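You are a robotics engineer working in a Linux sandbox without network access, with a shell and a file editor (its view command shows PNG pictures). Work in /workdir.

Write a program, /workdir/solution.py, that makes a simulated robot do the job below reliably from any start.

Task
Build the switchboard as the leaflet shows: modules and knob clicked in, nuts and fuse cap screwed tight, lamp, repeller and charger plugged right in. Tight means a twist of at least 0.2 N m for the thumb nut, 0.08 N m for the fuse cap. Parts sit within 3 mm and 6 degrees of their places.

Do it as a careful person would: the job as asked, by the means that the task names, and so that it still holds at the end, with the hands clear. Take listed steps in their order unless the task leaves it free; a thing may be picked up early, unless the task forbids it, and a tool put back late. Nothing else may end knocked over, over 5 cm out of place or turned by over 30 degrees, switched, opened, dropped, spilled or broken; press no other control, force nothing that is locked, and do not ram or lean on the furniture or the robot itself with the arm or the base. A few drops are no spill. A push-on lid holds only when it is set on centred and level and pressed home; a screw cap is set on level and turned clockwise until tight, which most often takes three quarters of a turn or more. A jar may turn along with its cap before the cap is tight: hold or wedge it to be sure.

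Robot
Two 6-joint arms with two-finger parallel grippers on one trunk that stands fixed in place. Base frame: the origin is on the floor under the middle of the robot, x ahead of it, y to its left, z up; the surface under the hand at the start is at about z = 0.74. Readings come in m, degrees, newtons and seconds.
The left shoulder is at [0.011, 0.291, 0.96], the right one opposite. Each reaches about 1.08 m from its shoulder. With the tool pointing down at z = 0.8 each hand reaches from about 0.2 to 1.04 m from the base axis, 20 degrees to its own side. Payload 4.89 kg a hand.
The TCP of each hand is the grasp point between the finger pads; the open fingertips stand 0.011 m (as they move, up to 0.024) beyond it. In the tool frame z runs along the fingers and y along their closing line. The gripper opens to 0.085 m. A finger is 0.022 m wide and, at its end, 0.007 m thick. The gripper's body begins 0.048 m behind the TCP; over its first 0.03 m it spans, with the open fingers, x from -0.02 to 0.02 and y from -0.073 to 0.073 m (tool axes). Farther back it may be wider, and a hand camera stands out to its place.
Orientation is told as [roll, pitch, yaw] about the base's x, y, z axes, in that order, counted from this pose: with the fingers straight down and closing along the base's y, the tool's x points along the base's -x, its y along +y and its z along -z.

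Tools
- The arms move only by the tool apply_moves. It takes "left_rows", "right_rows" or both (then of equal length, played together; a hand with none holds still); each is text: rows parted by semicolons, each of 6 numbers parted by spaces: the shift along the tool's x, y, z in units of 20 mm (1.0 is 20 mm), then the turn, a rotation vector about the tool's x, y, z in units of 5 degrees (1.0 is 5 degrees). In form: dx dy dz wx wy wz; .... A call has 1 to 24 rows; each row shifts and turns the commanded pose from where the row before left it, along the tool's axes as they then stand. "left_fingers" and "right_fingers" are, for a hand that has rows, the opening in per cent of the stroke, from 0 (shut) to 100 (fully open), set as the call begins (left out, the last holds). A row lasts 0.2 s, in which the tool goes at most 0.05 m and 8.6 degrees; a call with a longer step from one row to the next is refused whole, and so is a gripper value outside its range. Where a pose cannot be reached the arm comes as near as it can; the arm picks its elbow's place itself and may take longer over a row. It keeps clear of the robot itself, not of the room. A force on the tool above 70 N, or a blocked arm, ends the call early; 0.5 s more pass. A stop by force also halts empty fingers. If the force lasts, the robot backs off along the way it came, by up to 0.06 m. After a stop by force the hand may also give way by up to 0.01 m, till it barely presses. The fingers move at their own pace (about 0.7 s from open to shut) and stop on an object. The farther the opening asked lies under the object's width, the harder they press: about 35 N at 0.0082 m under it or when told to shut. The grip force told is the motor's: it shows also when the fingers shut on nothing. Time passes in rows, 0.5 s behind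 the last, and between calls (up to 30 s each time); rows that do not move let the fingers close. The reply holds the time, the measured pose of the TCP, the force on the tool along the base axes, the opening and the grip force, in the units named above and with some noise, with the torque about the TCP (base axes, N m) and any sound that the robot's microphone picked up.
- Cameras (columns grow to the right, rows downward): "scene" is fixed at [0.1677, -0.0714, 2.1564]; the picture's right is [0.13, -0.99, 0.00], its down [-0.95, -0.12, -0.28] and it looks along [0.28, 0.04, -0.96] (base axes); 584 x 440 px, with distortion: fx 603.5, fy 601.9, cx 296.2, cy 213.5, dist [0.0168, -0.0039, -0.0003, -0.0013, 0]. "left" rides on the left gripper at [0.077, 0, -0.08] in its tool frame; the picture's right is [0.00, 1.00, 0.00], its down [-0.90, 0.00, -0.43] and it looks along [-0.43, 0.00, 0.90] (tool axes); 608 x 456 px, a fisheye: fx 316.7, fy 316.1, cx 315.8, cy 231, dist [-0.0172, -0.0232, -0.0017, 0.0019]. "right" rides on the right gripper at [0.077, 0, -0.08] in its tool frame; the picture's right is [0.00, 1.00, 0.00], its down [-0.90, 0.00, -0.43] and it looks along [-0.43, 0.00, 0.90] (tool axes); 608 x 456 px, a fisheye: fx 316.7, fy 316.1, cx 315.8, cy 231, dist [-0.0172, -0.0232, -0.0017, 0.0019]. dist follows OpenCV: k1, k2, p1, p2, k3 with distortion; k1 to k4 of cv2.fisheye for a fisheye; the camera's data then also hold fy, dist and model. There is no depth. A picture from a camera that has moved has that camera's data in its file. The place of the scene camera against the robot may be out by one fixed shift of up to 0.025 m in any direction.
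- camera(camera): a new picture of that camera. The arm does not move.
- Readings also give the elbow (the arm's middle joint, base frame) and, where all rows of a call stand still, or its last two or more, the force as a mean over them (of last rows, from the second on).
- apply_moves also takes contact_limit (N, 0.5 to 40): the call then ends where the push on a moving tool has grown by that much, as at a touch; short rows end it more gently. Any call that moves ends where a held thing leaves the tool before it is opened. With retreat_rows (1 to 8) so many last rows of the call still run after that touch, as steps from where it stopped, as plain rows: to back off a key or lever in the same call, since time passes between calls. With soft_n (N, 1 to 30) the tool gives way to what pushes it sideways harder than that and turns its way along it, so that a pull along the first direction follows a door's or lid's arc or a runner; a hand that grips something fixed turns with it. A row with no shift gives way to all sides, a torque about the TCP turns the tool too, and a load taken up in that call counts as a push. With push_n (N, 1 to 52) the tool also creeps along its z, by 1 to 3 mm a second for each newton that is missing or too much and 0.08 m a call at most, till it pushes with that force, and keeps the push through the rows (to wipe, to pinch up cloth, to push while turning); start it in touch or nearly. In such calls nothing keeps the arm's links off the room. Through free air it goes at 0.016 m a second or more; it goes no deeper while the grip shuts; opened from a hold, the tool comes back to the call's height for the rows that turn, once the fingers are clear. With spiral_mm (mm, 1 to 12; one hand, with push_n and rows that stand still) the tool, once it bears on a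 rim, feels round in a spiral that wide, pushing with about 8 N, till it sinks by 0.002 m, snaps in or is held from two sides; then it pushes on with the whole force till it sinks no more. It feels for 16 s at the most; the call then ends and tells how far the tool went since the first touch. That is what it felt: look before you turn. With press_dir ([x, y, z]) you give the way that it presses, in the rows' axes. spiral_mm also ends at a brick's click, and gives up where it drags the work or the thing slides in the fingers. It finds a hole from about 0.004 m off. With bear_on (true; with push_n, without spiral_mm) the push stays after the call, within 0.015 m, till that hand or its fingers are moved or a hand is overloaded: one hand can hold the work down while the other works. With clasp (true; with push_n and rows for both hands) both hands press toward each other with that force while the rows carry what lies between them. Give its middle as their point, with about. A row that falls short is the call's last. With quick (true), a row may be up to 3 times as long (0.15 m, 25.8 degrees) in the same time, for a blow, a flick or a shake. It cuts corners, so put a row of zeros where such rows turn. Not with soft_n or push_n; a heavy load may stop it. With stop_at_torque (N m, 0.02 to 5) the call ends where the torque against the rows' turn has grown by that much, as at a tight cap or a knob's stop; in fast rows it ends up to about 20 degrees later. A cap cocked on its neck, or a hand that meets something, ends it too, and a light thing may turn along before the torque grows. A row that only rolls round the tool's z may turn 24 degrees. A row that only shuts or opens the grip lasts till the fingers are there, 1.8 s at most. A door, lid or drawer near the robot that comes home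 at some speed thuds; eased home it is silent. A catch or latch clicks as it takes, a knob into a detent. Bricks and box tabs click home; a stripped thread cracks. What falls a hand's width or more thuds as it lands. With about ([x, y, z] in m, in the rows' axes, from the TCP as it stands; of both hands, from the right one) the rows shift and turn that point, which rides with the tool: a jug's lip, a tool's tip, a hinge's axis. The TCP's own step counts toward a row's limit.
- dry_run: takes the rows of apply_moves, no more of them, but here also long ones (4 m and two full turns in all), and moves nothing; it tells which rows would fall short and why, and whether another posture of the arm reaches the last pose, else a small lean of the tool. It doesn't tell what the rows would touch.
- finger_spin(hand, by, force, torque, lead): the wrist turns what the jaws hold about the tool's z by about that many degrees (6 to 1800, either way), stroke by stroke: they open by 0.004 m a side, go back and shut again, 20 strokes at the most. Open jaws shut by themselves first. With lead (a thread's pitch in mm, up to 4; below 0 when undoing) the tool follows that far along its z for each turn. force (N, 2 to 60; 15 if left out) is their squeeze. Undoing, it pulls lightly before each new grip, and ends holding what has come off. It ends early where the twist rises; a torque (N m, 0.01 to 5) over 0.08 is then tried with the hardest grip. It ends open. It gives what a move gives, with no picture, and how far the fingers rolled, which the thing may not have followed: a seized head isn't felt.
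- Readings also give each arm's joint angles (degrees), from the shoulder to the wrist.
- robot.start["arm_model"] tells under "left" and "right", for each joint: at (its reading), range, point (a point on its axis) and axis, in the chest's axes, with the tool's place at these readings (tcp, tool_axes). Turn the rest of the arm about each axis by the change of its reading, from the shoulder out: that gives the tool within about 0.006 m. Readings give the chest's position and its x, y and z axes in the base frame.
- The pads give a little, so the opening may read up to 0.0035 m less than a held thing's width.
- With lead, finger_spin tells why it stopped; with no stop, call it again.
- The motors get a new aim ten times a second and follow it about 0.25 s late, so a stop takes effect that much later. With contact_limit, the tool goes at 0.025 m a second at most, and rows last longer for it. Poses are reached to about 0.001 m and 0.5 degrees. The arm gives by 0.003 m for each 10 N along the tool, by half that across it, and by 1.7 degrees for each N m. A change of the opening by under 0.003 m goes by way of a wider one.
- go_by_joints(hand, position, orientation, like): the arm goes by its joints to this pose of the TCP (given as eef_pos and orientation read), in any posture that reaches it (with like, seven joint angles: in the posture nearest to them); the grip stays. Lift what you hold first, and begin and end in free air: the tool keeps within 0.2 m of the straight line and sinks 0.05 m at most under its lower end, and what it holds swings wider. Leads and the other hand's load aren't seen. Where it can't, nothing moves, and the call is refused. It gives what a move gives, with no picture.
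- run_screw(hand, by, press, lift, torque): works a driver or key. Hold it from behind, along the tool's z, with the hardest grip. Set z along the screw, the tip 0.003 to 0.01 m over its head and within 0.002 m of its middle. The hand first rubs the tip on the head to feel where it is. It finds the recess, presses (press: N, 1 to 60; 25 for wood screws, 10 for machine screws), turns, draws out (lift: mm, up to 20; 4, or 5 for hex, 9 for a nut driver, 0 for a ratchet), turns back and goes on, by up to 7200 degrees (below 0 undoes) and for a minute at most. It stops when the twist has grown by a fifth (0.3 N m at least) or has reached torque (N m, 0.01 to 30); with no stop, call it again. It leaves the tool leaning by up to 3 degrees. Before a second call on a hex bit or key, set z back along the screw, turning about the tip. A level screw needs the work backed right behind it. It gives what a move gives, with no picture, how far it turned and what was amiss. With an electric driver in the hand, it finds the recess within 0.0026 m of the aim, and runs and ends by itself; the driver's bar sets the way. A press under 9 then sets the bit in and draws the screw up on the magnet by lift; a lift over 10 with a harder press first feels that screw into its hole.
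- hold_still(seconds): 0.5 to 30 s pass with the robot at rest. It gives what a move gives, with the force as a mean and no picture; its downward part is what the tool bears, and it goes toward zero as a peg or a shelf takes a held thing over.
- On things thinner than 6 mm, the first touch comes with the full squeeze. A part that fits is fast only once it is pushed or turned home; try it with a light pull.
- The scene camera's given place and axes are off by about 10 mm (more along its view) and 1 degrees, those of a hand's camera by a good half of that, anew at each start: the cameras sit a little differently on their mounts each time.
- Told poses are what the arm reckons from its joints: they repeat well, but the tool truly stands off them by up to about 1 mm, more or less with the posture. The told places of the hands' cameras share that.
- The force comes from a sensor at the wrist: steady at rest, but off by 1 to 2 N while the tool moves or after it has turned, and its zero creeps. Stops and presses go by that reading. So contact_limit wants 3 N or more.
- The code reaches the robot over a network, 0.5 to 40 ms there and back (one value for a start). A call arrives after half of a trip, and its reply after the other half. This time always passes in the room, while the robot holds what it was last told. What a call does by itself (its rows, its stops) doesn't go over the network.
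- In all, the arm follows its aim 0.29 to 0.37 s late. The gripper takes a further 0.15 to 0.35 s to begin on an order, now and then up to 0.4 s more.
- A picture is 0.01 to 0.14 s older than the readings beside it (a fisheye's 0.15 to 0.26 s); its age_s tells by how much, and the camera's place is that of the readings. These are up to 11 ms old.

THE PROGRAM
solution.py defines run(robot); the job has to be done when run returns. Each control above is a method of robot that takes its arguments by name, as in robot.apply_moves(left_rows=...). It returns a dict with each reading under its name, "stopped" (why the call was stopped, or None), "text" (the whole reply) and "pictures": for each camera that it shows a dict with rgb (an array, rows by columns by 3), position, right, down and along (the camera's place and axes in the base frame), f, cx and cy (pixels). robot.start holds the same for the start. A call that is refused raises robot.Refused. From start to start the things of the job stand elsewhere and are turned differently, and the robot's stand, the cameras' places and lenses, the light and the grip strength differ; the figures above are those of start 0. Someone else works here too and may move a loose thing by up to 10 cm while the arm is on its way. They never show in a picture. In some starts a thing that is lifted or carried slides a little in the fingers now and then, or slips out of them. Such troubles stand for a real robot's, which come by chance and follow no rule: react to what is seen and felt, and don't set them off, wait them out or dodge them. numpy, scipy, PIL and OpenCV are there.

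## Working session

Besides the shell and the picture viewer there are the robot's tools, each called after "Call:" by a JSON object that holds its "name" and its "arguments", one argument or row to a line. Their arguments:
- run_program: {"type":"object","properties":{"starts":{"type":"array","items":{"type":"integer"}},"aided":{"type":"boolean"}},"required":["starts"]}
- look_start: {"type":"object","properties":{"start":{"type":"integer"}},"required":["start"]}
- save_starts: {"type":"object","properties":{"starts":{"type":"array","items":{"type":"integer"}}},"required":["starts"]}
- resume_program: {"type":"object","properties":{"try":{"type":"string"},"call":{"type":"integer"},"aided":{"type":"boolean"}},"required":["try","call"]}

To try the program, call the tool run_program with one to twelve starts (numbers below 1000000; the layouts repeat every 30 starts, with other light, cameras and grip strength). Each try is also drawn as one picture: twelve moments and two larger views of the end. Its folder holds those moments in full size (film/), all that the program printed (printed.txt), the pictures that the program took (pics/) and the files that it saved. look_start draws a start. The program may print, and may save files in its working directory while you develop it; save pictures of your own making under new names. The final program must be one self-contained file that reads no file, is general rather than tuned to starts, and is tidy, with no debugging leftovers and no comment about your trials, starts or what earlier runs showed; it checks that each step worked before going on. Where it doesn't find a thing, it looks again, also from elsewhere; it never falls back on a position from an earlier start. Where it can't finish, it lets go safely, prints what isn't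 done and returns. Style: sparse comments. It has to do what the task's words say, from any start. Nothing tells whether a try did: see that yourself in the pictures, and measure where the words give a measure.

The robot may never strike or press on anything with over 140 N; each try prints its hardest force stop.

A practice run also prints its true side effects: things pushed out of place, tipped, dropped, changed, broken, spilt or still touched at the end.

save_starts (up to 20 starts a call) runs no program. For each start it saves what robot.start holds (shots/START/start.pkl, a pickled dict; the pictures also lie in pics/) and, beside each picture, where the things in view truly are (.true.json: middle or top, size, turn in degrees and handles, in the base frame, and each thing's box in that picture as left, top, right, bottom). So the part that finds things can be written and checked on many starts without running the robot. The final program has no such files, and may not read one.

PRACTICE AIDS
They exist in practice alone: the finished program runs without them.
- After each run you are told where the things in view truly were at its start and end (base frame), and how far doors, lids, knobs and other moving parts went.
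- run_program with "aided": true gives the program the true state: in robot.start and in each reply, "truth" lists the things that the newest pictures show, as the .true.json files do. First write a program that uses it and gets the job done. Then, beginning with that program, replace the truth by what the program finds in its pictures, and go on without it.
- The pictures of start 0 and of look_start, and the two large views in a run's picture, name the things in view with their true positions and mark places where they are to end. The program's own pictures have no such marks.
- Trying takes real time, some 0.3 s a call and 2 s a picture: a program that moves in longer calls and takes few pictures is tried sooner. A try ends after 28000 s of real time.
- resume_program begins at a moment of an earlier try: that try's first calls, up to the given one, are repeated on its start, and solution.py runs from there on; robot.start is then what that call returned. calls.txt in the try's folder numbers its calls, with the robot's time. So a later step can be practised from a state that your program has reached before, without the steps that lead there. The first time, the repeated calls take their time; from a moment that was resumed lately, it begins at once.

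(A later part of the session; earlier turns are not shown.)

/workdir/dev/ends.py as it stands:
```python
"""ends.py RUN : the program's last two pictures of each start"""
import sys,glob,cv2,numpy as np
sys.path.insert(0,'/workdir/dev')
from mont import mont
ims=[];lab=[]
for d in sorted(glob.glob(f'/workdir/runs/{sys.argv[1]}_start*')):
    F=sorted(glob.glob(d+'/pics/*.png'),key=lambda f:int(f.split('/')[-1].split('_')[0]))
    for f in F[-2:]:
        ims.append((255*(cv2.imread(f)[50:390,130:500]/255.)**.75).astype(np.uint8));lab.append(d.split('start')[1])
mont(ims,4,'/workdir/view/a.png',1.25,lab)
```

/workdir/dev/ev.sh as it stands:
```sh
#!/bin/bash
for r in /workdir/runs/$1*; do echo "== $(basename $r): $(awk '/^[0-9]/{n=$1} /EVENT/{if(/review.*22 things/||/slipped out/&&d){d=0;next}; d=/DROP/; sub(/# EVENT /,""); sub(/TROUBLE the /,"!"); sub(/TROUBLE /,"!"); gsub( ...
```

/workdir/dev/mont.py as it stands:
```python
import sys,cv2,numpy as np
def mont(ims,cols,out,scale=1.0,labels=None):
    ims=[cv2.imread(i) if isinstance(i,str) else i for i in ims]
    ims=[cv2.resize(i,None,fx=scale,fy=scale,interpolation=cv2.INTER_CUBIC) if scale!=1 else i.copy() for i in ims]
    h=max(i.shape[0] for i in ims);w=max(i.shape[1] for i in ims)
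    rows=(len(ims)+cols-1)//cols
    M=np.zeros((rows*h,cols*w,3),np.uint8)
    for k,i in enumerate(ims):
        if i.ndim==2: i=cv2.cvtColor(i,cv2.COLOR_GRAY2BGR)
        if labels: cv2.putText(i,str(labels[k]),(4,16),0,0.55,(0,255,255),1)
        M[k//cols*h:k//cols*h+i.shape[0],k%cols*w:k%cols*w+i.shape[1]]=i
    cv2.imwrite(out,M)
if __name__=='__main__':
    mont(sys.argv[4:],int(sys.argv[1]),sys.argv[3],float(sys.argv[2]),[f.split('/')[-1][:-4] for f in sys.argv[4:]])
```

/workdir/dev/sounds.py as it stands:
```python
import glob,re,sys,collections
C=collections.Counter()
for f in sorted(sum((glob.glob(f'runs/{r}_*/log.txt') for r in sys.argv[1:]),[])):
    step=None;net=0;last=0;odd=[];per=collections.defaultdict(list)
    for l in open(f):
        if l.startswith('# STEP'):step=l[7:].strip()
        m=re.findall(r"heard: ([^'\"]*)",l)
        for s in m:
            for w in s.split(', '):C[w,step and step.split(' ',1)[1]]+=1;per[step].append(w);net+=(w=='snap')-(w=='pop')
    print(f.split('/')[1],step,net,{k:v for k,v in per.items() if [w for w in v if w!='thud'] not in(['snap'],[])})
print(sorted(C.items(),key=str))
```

Call:
{"name": "run_program", "arguments": {
  "starts": [192,167,169,171,172,175,176,178]
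}}

```text
start 192: the program ran to its end; ended at 1913 s after 759 calls; force stops 0; side effects: none; picture: runs/045_start192/film.png
truly, at the start (base frame, m): surface box middle [0.681, -0.079, 0.777], turned -83.0 degrees; module grid middle [0.392, 0.0, 0.747], turned -85.0 degrees; cover plate middle [0.678, 0.236, 0.772], turned -91.0 degrees; cartridge fuse middle [0.539, -0.498, 0.76], turned 38.0 degrees; socket module middle [0.688, -0.27, 0.764], turned -90.0 degrees; switch module middle [0.603, -0.255, 0.766], turned -90.0 degrees; switch module middle [0.603, -0.299, 0.766], turned -90.0 degrees; socket module middle [0.688, -0.345, 0.764], turned -90.0 degrees; fuse module middle [0.603, -0.343, 0.77], turned -90.0 degrees; pilot module middle [0.622, -0.395, 0.765], turned 132.0 degrees; dimmer module middle [0.573, -0.46, 0.771], turned 80.0 degrees; switch module middle [0.442, -0.552, 0.758], turned 24.0 degrees; socket module middle [0.688, -0.42, 0.764], turned -90.0 degrees; thumb nut middle [0.535, -0.273, 0.755], turned -59.0 degrees; thumb nut middle [0.441, -0.26, 0.747], turned 175.0 degrees; fuse cap middle [0.426, -0.331, 0.752], turned -176.0 degrees
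truly, at the end (base frame, m): surface box middle [0.681, -0.079, 0.777], turned -83.0 degrees; module grid middle [0.68, -0.08, 0.792], turned -83.0 degrees; cover plate middle [0.681, -0.08, 0.81], turned -83.0 degrees; socket module middle [0.707, -0.029, 0.794], turned -83.0 degrees; switch module middle [0.714, -0.088, 0.795], turned -83.0 degrees; switch module middle [0.712, -0.064, 0.795], turned 98.0 degrees; socket module middle [0.719, -0.124, 0.794], turned -83.0 degrees; fuse module middle [0.64, -0.025, 0.8], turned -82.0 degrees; pilot module middle [0.643, -0.049, 0.794], turned -83.0 degrees; dimmer module middle [0.646, -0.072, 0.8], turned -83.0 degrees; switch module middle [0.649, -0.096, 0.795], turned 97.0 degrees; socket module middle [0.653, -0.132, 0.794], turned -83.0 degrees; thumb nut middle [0.67, 0.01, 0.812], turned -76.0 degrees; thumb nut middle [0.692, -0.169, 0.812], turned 53.0 degrees; fuse cap middle [0.64, -0.025, 0.827], turned -176.0 degrees; dimmer knob middle [0.646, -0.072, 0.821], turned -172.0 degrees
All parts are fitted.
calls 759 pics 203 real 1934 cpu 108 23 events MB 409

start 167: the program ran to its end; ended at 1591 s after 603 calls; force stops 0; side effects: none; picture: runs/045_start167/film.png
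truly, at the start (base frame, m): surface box middle [0.527, 0.034, 0.777], turned 13.0 degrees; module grid middle [0.541, 0.355, 0.759], turned -102.0 degrees; cover plate middle [0.702, 0.321, 0.772], turned -102.0 degrees; cartridge fuse middle [0.481, -0.408, 0.752], turned -178.0 degrees; socket module middle [0.688, -0.17, 0.764], turned -90.0 degrees; switch module middle [0.603, -0.155, 0.766], turned -90.0 degrees; switch module middle [0.603, -0.199, 0.766], turned -90.0 degrees; socket module middle [0.688, -0.245, 0.764], turned -90.0 degrees; fuse module middle [0.603, -0.243, 0.77], turned -90.0 degrees; pilot module middle [0.603, -0.287, 0.765], turned -90.0 degrees; dimmer module middle [0.551, -0.353, 0.771], turned -51.0 degrees; switch module middle [0.599, -0.427, 0.758], turned 109.0 degrees; socket module middle [0.688, -0.32, 0.764], turned -90.0 degrees; thumb nut middle [0.49, -0.131, 0.755], turned 97.0 degrees; thumb nut middle [0.523, -0.225, 0.755], turned -90.0 degrees; fuse cap middle [0.492, -0.314, 0.76], turned -1.0 degrees
truly, at the end (base frame, m): surface box middle [0.523, 0.035, 0.777], turned 12.0 degrees; module grid middle [0.523, 0.034, 0.792], turned 12.0 degrees; cover plate middle [0.522, 0.034, 0.81], turned -168.0 degrees; socket module middle [0.469, 0.057, 0.794], turned 12.0 degrees; switch module middle [0.528, 0.07, 0.795], turned -168.0 degrees; switch module middle [0.542, 0.005, 0.795], turned -167.0 degrees; socket module middle [0.563, 0.077, 0.794], turned 12.0 degrees; fuse module middle [0.471, -0.01, 0.8], turned -166.0 degrees; pilot module middle [0.495, -0.005, 0.795], turned -168.0 degrees; dimmer module middle [0.518, 0.0, 0.8], turned 12.0 degrees; switch module middle [0.504, 0.065, 0.795],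 turned 12.0 degrees; socket module middle [0.577, 0.012, 0.794], turned 12.0 degrees; thumb nut middle [0.435, 0.016, 0.812], turned 44.0 degrees; thumb nut middle [0.61, 0.054, 0.812], turned -160.0 degrees; fuse cap middle [0.471, -0.01, 0.827], turned 1.0 degrees; dimmer knob middle [0.518, 0.0, 0.821], turned -165.0 degrees
All parts are fitted.
calls 603 pics 160 real 1718 cpu 83 4 events MB 407

start 169: the program ran to its end; ended at 1645 s after 622 calls; force stops 0; side effects: none; picture: runs/045_start169/film.png
truly, at the start (base frame, m): surface box middle [0.607, 0.035, 0.777], turned -150.0 degrees; module grid middle [0.526, 0.36, 0.755], turned 36.0 degrees; cover plate middle [0.772, 0.346, 0.772], turned -88.0 degrees; cartridge fuse middle [0.56, -0.485, 0.752], turned -94.0 degrees; socket module middle [0.738, -0.17, 0.764], turned -90.0 degrees; switch module middle [0.653, -0.155, 0.766], turned -90.0 degrees; switch module middle [0.653, -0.199, 0.766], turned -90.0 degrees; socket module middle [0.738, -0.245, 0.764], turned -90.0 degrees; fuse module middle [0.653, -0.243, 0.77], turned -90.0 degrees; pilot module middle [0.653, -0.287, 0.765], turned -90.0 degrees; dimmer module middle [0.643, -0.344, 0.771], turned -157.0 degrees; switch module middle [0.653, -0.489, 0.758], turned -174.0 degrees; socket module middle [0.769, -0.363, 0.764], turned -106.0 degrees; thumb nut middle [0.534, -0.147, 0.755], turned 135.0 degrees; thumb nut middle [0.537, -0.215, 0.755], turned 177.0 degrees; fuse cap middle [0.59, -0.363, 0.76], turned -147.0 degrees
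truly, at the end (base frame, m): surface box middle [0.606, 0.035, 0.777], turned -150.0 degrees; module grid middle [0.606, 0.035, 0.792], turned -150.0 degrees; cover plate middle [0.607, 0.035, 0.81], turned -150.0 degrees; socket module middle [0.665, 0.03, 0.794], turned -150.0 degrees; switch module middle [0.613, 0.0, 0.795], turned -150.0 degrees; switch module middle [0.633, 0.013, 0.795], turned -150.0 degrees; socket module middle [0.582, -0.018, 0.794], turned -150.0 degrees; fuse module middle [0.642, 0.093, 0.8], turned -148.0 degrees; pilot module middle [0.621, 0.081, 0.794], turned 30.0 degrees; dimmer module middle [0.6, 0.07, 0.8], turned -150.0 degrees; switch module middle [0.579, 0.058, 0.795], turned 30.0 degrees; socket module middle [0.548, 0.039, 0.794], turned -150.0 degrees; thumb nut middle [0.528, -0.01, 0.812], turned 77.0 degrees; thumb nut middle [0.684, 0.081, 0.812], turned -180.0 degrees; fuse cap middle [0.642, 0.094, 0.827], turned -55.0 degrees; dimmer knob middle [0.6, 0.07, 0.821], turned -141.0 degrees
All parts are fitted.
calls 622 pics 161 real 1803 cpu 84 4 events MB 401

start 171: the program ran to its end; ended at 1602 s after 606 calls; force stops 0; side effects: none; picture: runs/045_start171/film.png
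truly, at the start (base frame, m): surface box middle [0.579, -0.014, 0.777], turned -24.0 degrees; module grid middle [0.482, 0.345, 0.756], turned -152.0 degrees; cover plate middle [0.687, 0.319, 0.772], turned -93.0 degrees; cartridge fuse middle [0.41, -0.474, 0.752], turned 75.0 degrees; socket module middle [0.688, -0.199, 0.764], turned -134.0 degrees; switch module middle [0.608, -0.193, 0.766], turned 4.0 degrees; switch module middle [0.603, -0.249, 0.766], turned -90.0 degrees; socket module middle [0.688, -0.295, 0.764], turned -90.0 degrees; fuse module middle [0.603, -0.293, 0.77], turned -90.0 degrees; pilot module middle [0.603, -0.337, 0.765], turned -90.0 degrees; dimmer module middle [0.626, -0.38, 0.771], turned -89.0 degrees; switch module middle [0.596, -0.49, 0.758], turned -64.0 degrees; socket module middle [0.688, -0.37, 0.764], turned -90.0 degrees; thumb nut middle [0.426, -0.179, 0.747], turned 30.0 degrees; thumb nut middle [0.505, -0.293, 0.755], turned 76.0 degrees; fuse cap middle [0.523, -0.365, 0.76], turned -90.0 degrees
truly, at the end (base frame, m): surface box middle [0.58, -0.014, 0.777], turned -24.0 degrees; module grid middle [0.581, -0.014, 0.792], turned -24.0 degrees; cover plate middle [0.58, -0.014, 0.81], turned 156.0 degrees; cartridge fuse middle [0.512, -0.019, 0.823], turned 167.0 degrees; socket module middle [0.55, 0.036, 0.794], turned -24.0 degrees; switch module middle [0.605, 0.011, 0.795], turned -24.0 degrees; switch module middle [0.578, -0.049, 0.795], turned 155.0 degrees; socket module middle [0.638, -0.004, 0.794], turned -24.0 degrees; fuse module middle [0.512, -0.019, 0.8], turned -23.0 degrees; pilot module middle [0.534, -0.029, 0.794], turned -24.0 degrees; dimmer module middle [0.556, -0.039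, 0.8], turned -24.0 degrees; switch module middle [0.583, 0.021, 0.795], turned 156.0 degrees; socket module middle [0.611, -0.064, 0.794], turned -24.0 degrees; thumb nut middle [0.498, 0.023, 0.812], turned -21.0 degrees; thumb nut middle [0.662, -0.051, 0.812], turned 25.0 degrees; fuse cap middle [0.512, -0.019, 0.827], turned -29.0 degrees
All parts are fitted.
calls 606 pics 161 real 1750 cpu 84 4 events MB 407

start 172: the program ran to its end; ended at 1705 s after 645 calls; force stops 0; side effects: none; picture: runs/045_start172/film.png
truly, at the start (base frame, m): surface box middle [0.587, 0.034, 0.777], turned 18.0 degrees; module grid middle [0.522, 0.346, 0.754], turned 176.0 degrees; cover plate middle [0.775, 0.335, 0.772], turned -90.0 degrees; cartridge fuse middle [0.536, -0.368, 0.76], turned -8.0 degrees; socket module middle [0.724, -0.163, 0.764], turned -11.0 degrees; switch module middle [0.632, -0.144, 0.766], turned -50.0 degrees; switch module middle [0.653, -0.199, 0.766], turned -90.0 degrees; socket module middle [0.721, -0.241, 0.764], turned -136.0 degrees; fuse module middle [0.653, -0.243, 0.77], turned -90.0 degrees; pilot module middle [0.594, -0.298, 0.765], turned 134.0 degrees; dimmer module middle [0.637, -0.349, 0.771], turned 83.0 degrees; switch module middle [0.69, -0.453, 0.758], turned -2.0 degrees; socket module middle [0.738, -0.32, 0.764], turned -90.0 degrees; thumb nut middle [0.419, -0.134, 0.747], turned -150.0 degrees; thumb nut middle [0.509, -0.181, 0.747], turned -137.0 degrees; fuse cap middle [0.379, -0.266, 0.752], turned -113.0 degrees
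truly, at the end (base frame, m): surface box middle [0.587, 0.034, 0.777], turned 18.0 degrees; module grid middle [0.587, 0.034, 0.792], turned 18.0 degrees; cover plate middle [0.587, 0.034, 0.81], turned -162.0 degrees; socket module middle [0.531, 0.05, 0.794], turned 18.0 degrees; switch module middle [0.588, 0.069, 0.795], turned 18.0 degrees; switch module middle [0.566, 0.062, 0.795], turned -161.0 degrees; socket module middle [0.623, 0.08, 0.794], turned -161.0 degrees; fuse module middle [0.541, -0.016, 0.8], turned 18.0 degrees; pilot module middle [0.564, -0.009, 0.794], turned -161.0 degrees; dimmer module middle [0.587, -0.001, 0.8], turned 18.0 degrees; switch module middle [0.609, 0.007, 0.795], turned 19.0 degrees; socket module middle [0.643, 0.018, 0.794], turned 18.0 degrees; thumb nut middle [0.501, 0.006, 0.812], turned -172.0 degrees; thumb nut middle [0.672, 0.062, 0.812], turned 168.0 degrees; fuse cap middle [0.541, -0.016, 0.827], turned -84.0 degrees; dimmer knob middle [0.587, -0.001, 0.821], turned 147.0 degrees
All parts are fitted.
calls 645 pics 163 real 1876 cpu 105 4 events MB 410

start 175: the program ran to its end; ended at 1594 s after 572 calls; force stops 0; side effects: none; picture: runs/045_start175/film.png
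truly, at the start (base frame, m): surface box middle [0.635, 0.038, 0.777], turned 148.0 degrees; module grid middle [0.575, 0.313, 0.756], turned 180.0 degrees; cover plate middle [0.768, 0.349, 0.772], turned -87.0 degrees; cartridge fuse middle [0.528, -0.42, 0.752], turned 59.0 degrees; socket module middle [0.717, -0.171, 0.764], turned -106.0 degrees; switch module middle [0.653, -0.155, 0.766], turned -90.0 degrees; switch module middle [0.625, -0.194, 0.766], turned -88.0 degrees; socket module middle [0.738, -0.245, 0.764], turned -90.0 degrees; fuse module middle [0.653, -0.243, 0.77], turned -90.0 degrees; pilot module middle [0.653, -0.287, 0.765], turned -90.0 degrees; dimmer module middle [0.653, -0.331, 0.771], turned -90.0 degrees; switch module middle [0.628, -0.386, 0.766], turned -12.0 degrees; socket module middle [0.738, -0.32, 0.764], turned -90.0 degrees; thumb nut middle [0.509, -0.218, 0.747], turned 125.0 degrees; thumb nut middle [0.573, -0.225, 0.755], turned -90.0 degrees; fuse cap middle [0.547, -0.334, 0.76], turned 8.0 degrees
truly, at the end (base frame, m): surface box middle [0.634, 0.038, 0.777], turned 148.0 degrees; module grid middle [0.633, 0.038, 0.792], turned 148.0 degrees; cover plate middle [0.634, 0.038, 0.81], turned 148.0 degrees; cartridge fuse middle [0.702, 0.034, 0.823], turned 60.0 degrees; socket module middle [0.656, -0.016, 0.794], turned -32.0 degrees; switch module middle [0.641, 0.072, 0.795], turned 148.0 degrees; switch module middle [0.626, 0.003, 0.795], turned 148.0 degrees; socket module middle [0.575, 0.035, 0.794], turned -32.0 degrees; fuse module middle [0.702, 0.034, 0.8], turned 147.0 degrees; pilot module middle [0.682, 0.047, 0.794], turned -32.0 degrees; dimmer module middle [0.661, 0.06, 0.8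], turned -32.0 degrees; switch module middle [0.606, 0.017, 0.795], turned -32.0 degrees; socket module middle [0.61, 0.091, 0.794], turned -32.0 degrees; thumb nut middle [0.558, 0.086, 0.812], turned 96.0 degrees; thumb nut middle [0.71, -0.01, 0.812], turned -147.0 degrees; fuse cap middle [0.702, 0.034, 0.827], turned 9.0 degrees
All parts are fitted.
calls 572 pics 151 real 1711 cpu 76 1 events MB 407

start 176: the program ran to its end; ended at 1614 s after 584 calls; force stops 0; side effects: none; picture: runs/045_start176/film.png
truly, at the start (base frame, m): surface box middle [0.574, -0.078, 0.777], turned 12.0 degrees; module grid middle [0.482, 0.252, 0.756], turned 6.0 degrees; cover plate middle [0.711, 0.194, 0.772], turned -97.0 degrees; cartridge fuse middle [0.542, -0.451, 0.76], turned 57.0 degrees; socket module middle [0.677, -0.249, 0.764], turned 76.0 degrees; switch module middle [0.603, -0.255, 0.766], turned -90.0 degrees; switch module middle [0.603, -0.299, 0.766], turned -90.0 degrees; socket module middle [0.688, -0.345, 0.764], turned -90.0 degrees; fuse module middle [0.603, -0.343, 0.77], turned -90.0 degrees; pilot module middle [0.603, -0.387, 0.765], turned -90.0 degrees; dimmer module middle [0.603, -0.431, 0.771], turned -90.0 degrees; switch module middle [0.594, -0.481, 0.766], turned -144.0 degrees; socket module middle [0.688, -0.42, 0.764], turned -90.0 degrees; thumb nut middle [0.392, -0.306, 0.747], turned 95.0 degrees; thumb nut middle [0.523, -0.325, 0.755], turned -90.0 degrees; fuse cap middle [0.485, -0.389, 0.76], turned 111.0 degrees
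truly, at the end (base frame, m): surface box middle [0.57, -0.076, 0.777], turned 14.0 degrees; module grid middle [0.57, -0.076, 0.792], turned 14.0 degrees; cover plate middle [0.569, -0.076, 0.81], turned 14.0 degrees; cartridge fuse middle [0.52, -0.123, 0.822], turned 117.0 degrees; socket module middle [0.516, -0.056, 0.794], turned 13.0 degrees; switch module middle [0.574, -0.041, 0.795], turned -166.0 degrees; switch module middle [0.55, -0.047, 0.795], turned 13.0 degrees; socket module middle [0.609, -0.033, 0.794], turned 14.0 degrees; fuse module middle [0.52, -0.123, 0.799], turned 15.0 degrees; pilot module middle [0.543, -0.117, 0.794], turned 14.0 degrees; dimmer module middle [0.566, -0.111, 0.8], turned 13.0 degrees; switch module middle [0.589, -0.105, 0.796], turned -166.0 degrees; socket module middle [0.624, -0.097, 0.794], turned 14.0 degrees; thumb nut middle [0.658, -0.055, 0.812], turned 59.0 degrees; thumb nut middle [0.483, -0.098, 0.812], turned -86.0 degrees; fuse cap middle [0.52, -0.123, 0.827], turned 141.0 degrees
All parts are fitted.
calls 584 pics 154 real 1700 cpu 85 1 events MB 406

start 178: the program ran to its end; ended at 1807 s after 671 calls; force stops 0; side effects: none; picture: runs/045_start178/film.png
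truly, at the start (base frame, m): surface box middle [0.547, 0.043, 0.777], turned 14.0 degrees; module grid middle [0.493, 0.347, 0.758], turned 122.0 degrees; cover plate middle [0.719, 0.338, 0.772], turned -93.0 degrees; cartridge fuse middle [0.521, -0.356, 0.76], turned -170.0 degrees; socket module middle [0.707, -0.134, 0.764], turned -103.0 degrees; switch module middle [0.593, -0.135, 0.766], turned -180.0 degrees; switch module middle [0.603, -0.199, 0.766], turned -90.0 degrees; socket module middle [0.688, -0.245, 0.764], turned -90.0 degrees; fuse module middle [0.603, -0.243, 0.77], turned -90.0 degrees; pilot module middle [0.603, -0.287, 0.765], turned -90.0 degrees; dimmer module middle [0.625, -0.331, 0.771], turned 65.0 degrees; switch module middle [0.561, -0.432, 0.762], turned 0.0 degrees; socket module middle [0.688, -0.32, 0.764], turned -90.0 degrees; thumb nut middle [0.532, -0.133, 0.755], turned 54.0 degrees; thumb nut middle [0.476, -0.216, 0.751], turned -124.0 degrees; fuse cap middle [0.523, -0.315, 0.76], turned -90.0 degrees
truly, at the end (base frame, m): surface box middle [0.546, 0.042, 0.777], turned 14.0 degrees; module grid middle [0.545, 0.042, 0.792], turned 13.0 degrees; cover plate middle [0.546, 0.042, 0.81], turned -167.0 degrees; cartridge fuse middle [0.494, -0.004, 0.823], turned -103.0 degrees; socket module middle [0.491, 0.063, 0.794], turned -167.0 degrees; switch module middle [0.549, 0.077, 0.795], turned -167.0 degrees; switch module middle [0.526, 0.072, 0.795], turned -167.0 degrees; socket module middle [0.584, 0.085, 0.794], turned 13.0 degrees; fuse module middle [0.494, -0.003, 0.8], turned 14.0 degrees; pilot module middle [0.517, 0.002, 0.795], turned 13.0 degrees; dimmer module middle [0.541, 0.008,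 0.8], turned 13.0 degrees; switch module middle [0.564, 0.013, 0.795], turned 13.0 degrees; socket module middle [0.599, 0.021, 0.794], turned 13.0 degrees; thumb nut middle [0.458, 0.021, 0.812], turned 32.0 degrees; thumb nut middle [0.633, 0.064, 0.812], turned -130.0 degrees; fuse cap middle [0.494, -0.003, 0.827], turned -47.0 degrees
All parts are fitted.
calls 671 pics 174 real 1950 cpu 92 10 events MB 407
```

```bash
cd /workdir && ls runs | tail -20 && dev/ev.sh 045 200; grep "hardest press\|leant" runs/045*/log.txt
```

```text
042_start1045
043_start152
043_start153
043_start156
043_start157
043_start159
043_start160
043_start162
043_start163
044_start1057
044_start1060
044_start1062
045_start167
045_start169
045_start171
045_start172
045_start175
045_start176
045_start178
045_start192
== 045_start167: 146:gone switch; 409:does not sit nut; 508:detour charger; 
== 045_start169: 200:detour switch; 517:detour charger; 563:gone repeller; 
== 045_start171: 335:!nut has moved; 342:gone nut; 510:detour charger; 
== 045_start172: 200:detour switch; 458:detour knob; 534:detour charger; 578:detour repeller; 
== 045_start175: 515:prod charger -> 11; 
== 045_start176: 490:detour charger; 
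== 045_start178: 196:gone switch; 204:detour switch; 220:detour switch; 265:!fuse module has moved; 272:gone fuse module; 428:detour nut; 572:detour charger; 613:prod charger -> 11; 
== 045_start192: 317:!cover slipped out; 324:box None; 411:!nut slipped out; 418:box None; 430:detour nut; 448:detour nut; 472:!nut slipped out; 479:box 174 -47 6 2 4 -156 s86 l78; 559:detour knob; 561:!knob has moved
```

```bash
cd /workdir && dev/ev.sh 045 1000 | tail -2; ls runs/045_start192; python dev/ends.py 045; python dev/sounds.py 045
```

```text
== 045_start178: 196:gone switch; 204:detour switch; 220:detour switch; 265:!fuse module has moved; 272:gone fuse module; 428:detour nut; 572:detour charger; 613:prod charger -> 11; 
== 045_start192: 317:!cover slipped out; 324:box None; 411:!nut slipped out; 418:box None; 430:detour nut; 448:detour nut; 472:!nut slipped out; 479:box 174 -47 6 2 4 -156 s86 l78; 559:detour knob; 561:!knob has moved; 568:gone knob; 634:detour charger; 660:!charger slipped out; 667:box None; 
calls.txt
chk.pkl
falls.pkl
film
film.png
log.txt
pics
pics.pkl
printed.txt
solution.py
045_start167 18 lamp 13 {}
045_start169 18 lamp 13 {}
045_start171 18 lamp 13 {}
045_start172 18 lamp 13 {}
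045_start175 18 lamp 13 {'16 charger': ['snap', 'pop', 'snap']}
045_start176 18 lamp 13 {}
045_start178 18 lamp 13 {'16 charger': ['snap', 'pop', 'snap']}
045_start192 18 lamp 13 {}
[(('pop', 'charger'), 2), (('snap', 'black socket'), 8), (('snap', 'charger'), 10), (('snap', 'dimmer'), 8), (('snap', 'fuse module'), 8), (('snap', 'knob'), 8), (('snap', 'lamp'), 8), (('snap', 'pilot light'), 8), (('snap', 'red socket'), 8), (('snap', 'repeller'), 8), (('snap', 'switch'), 24), (('snap', 'white socket'), 8)]
```

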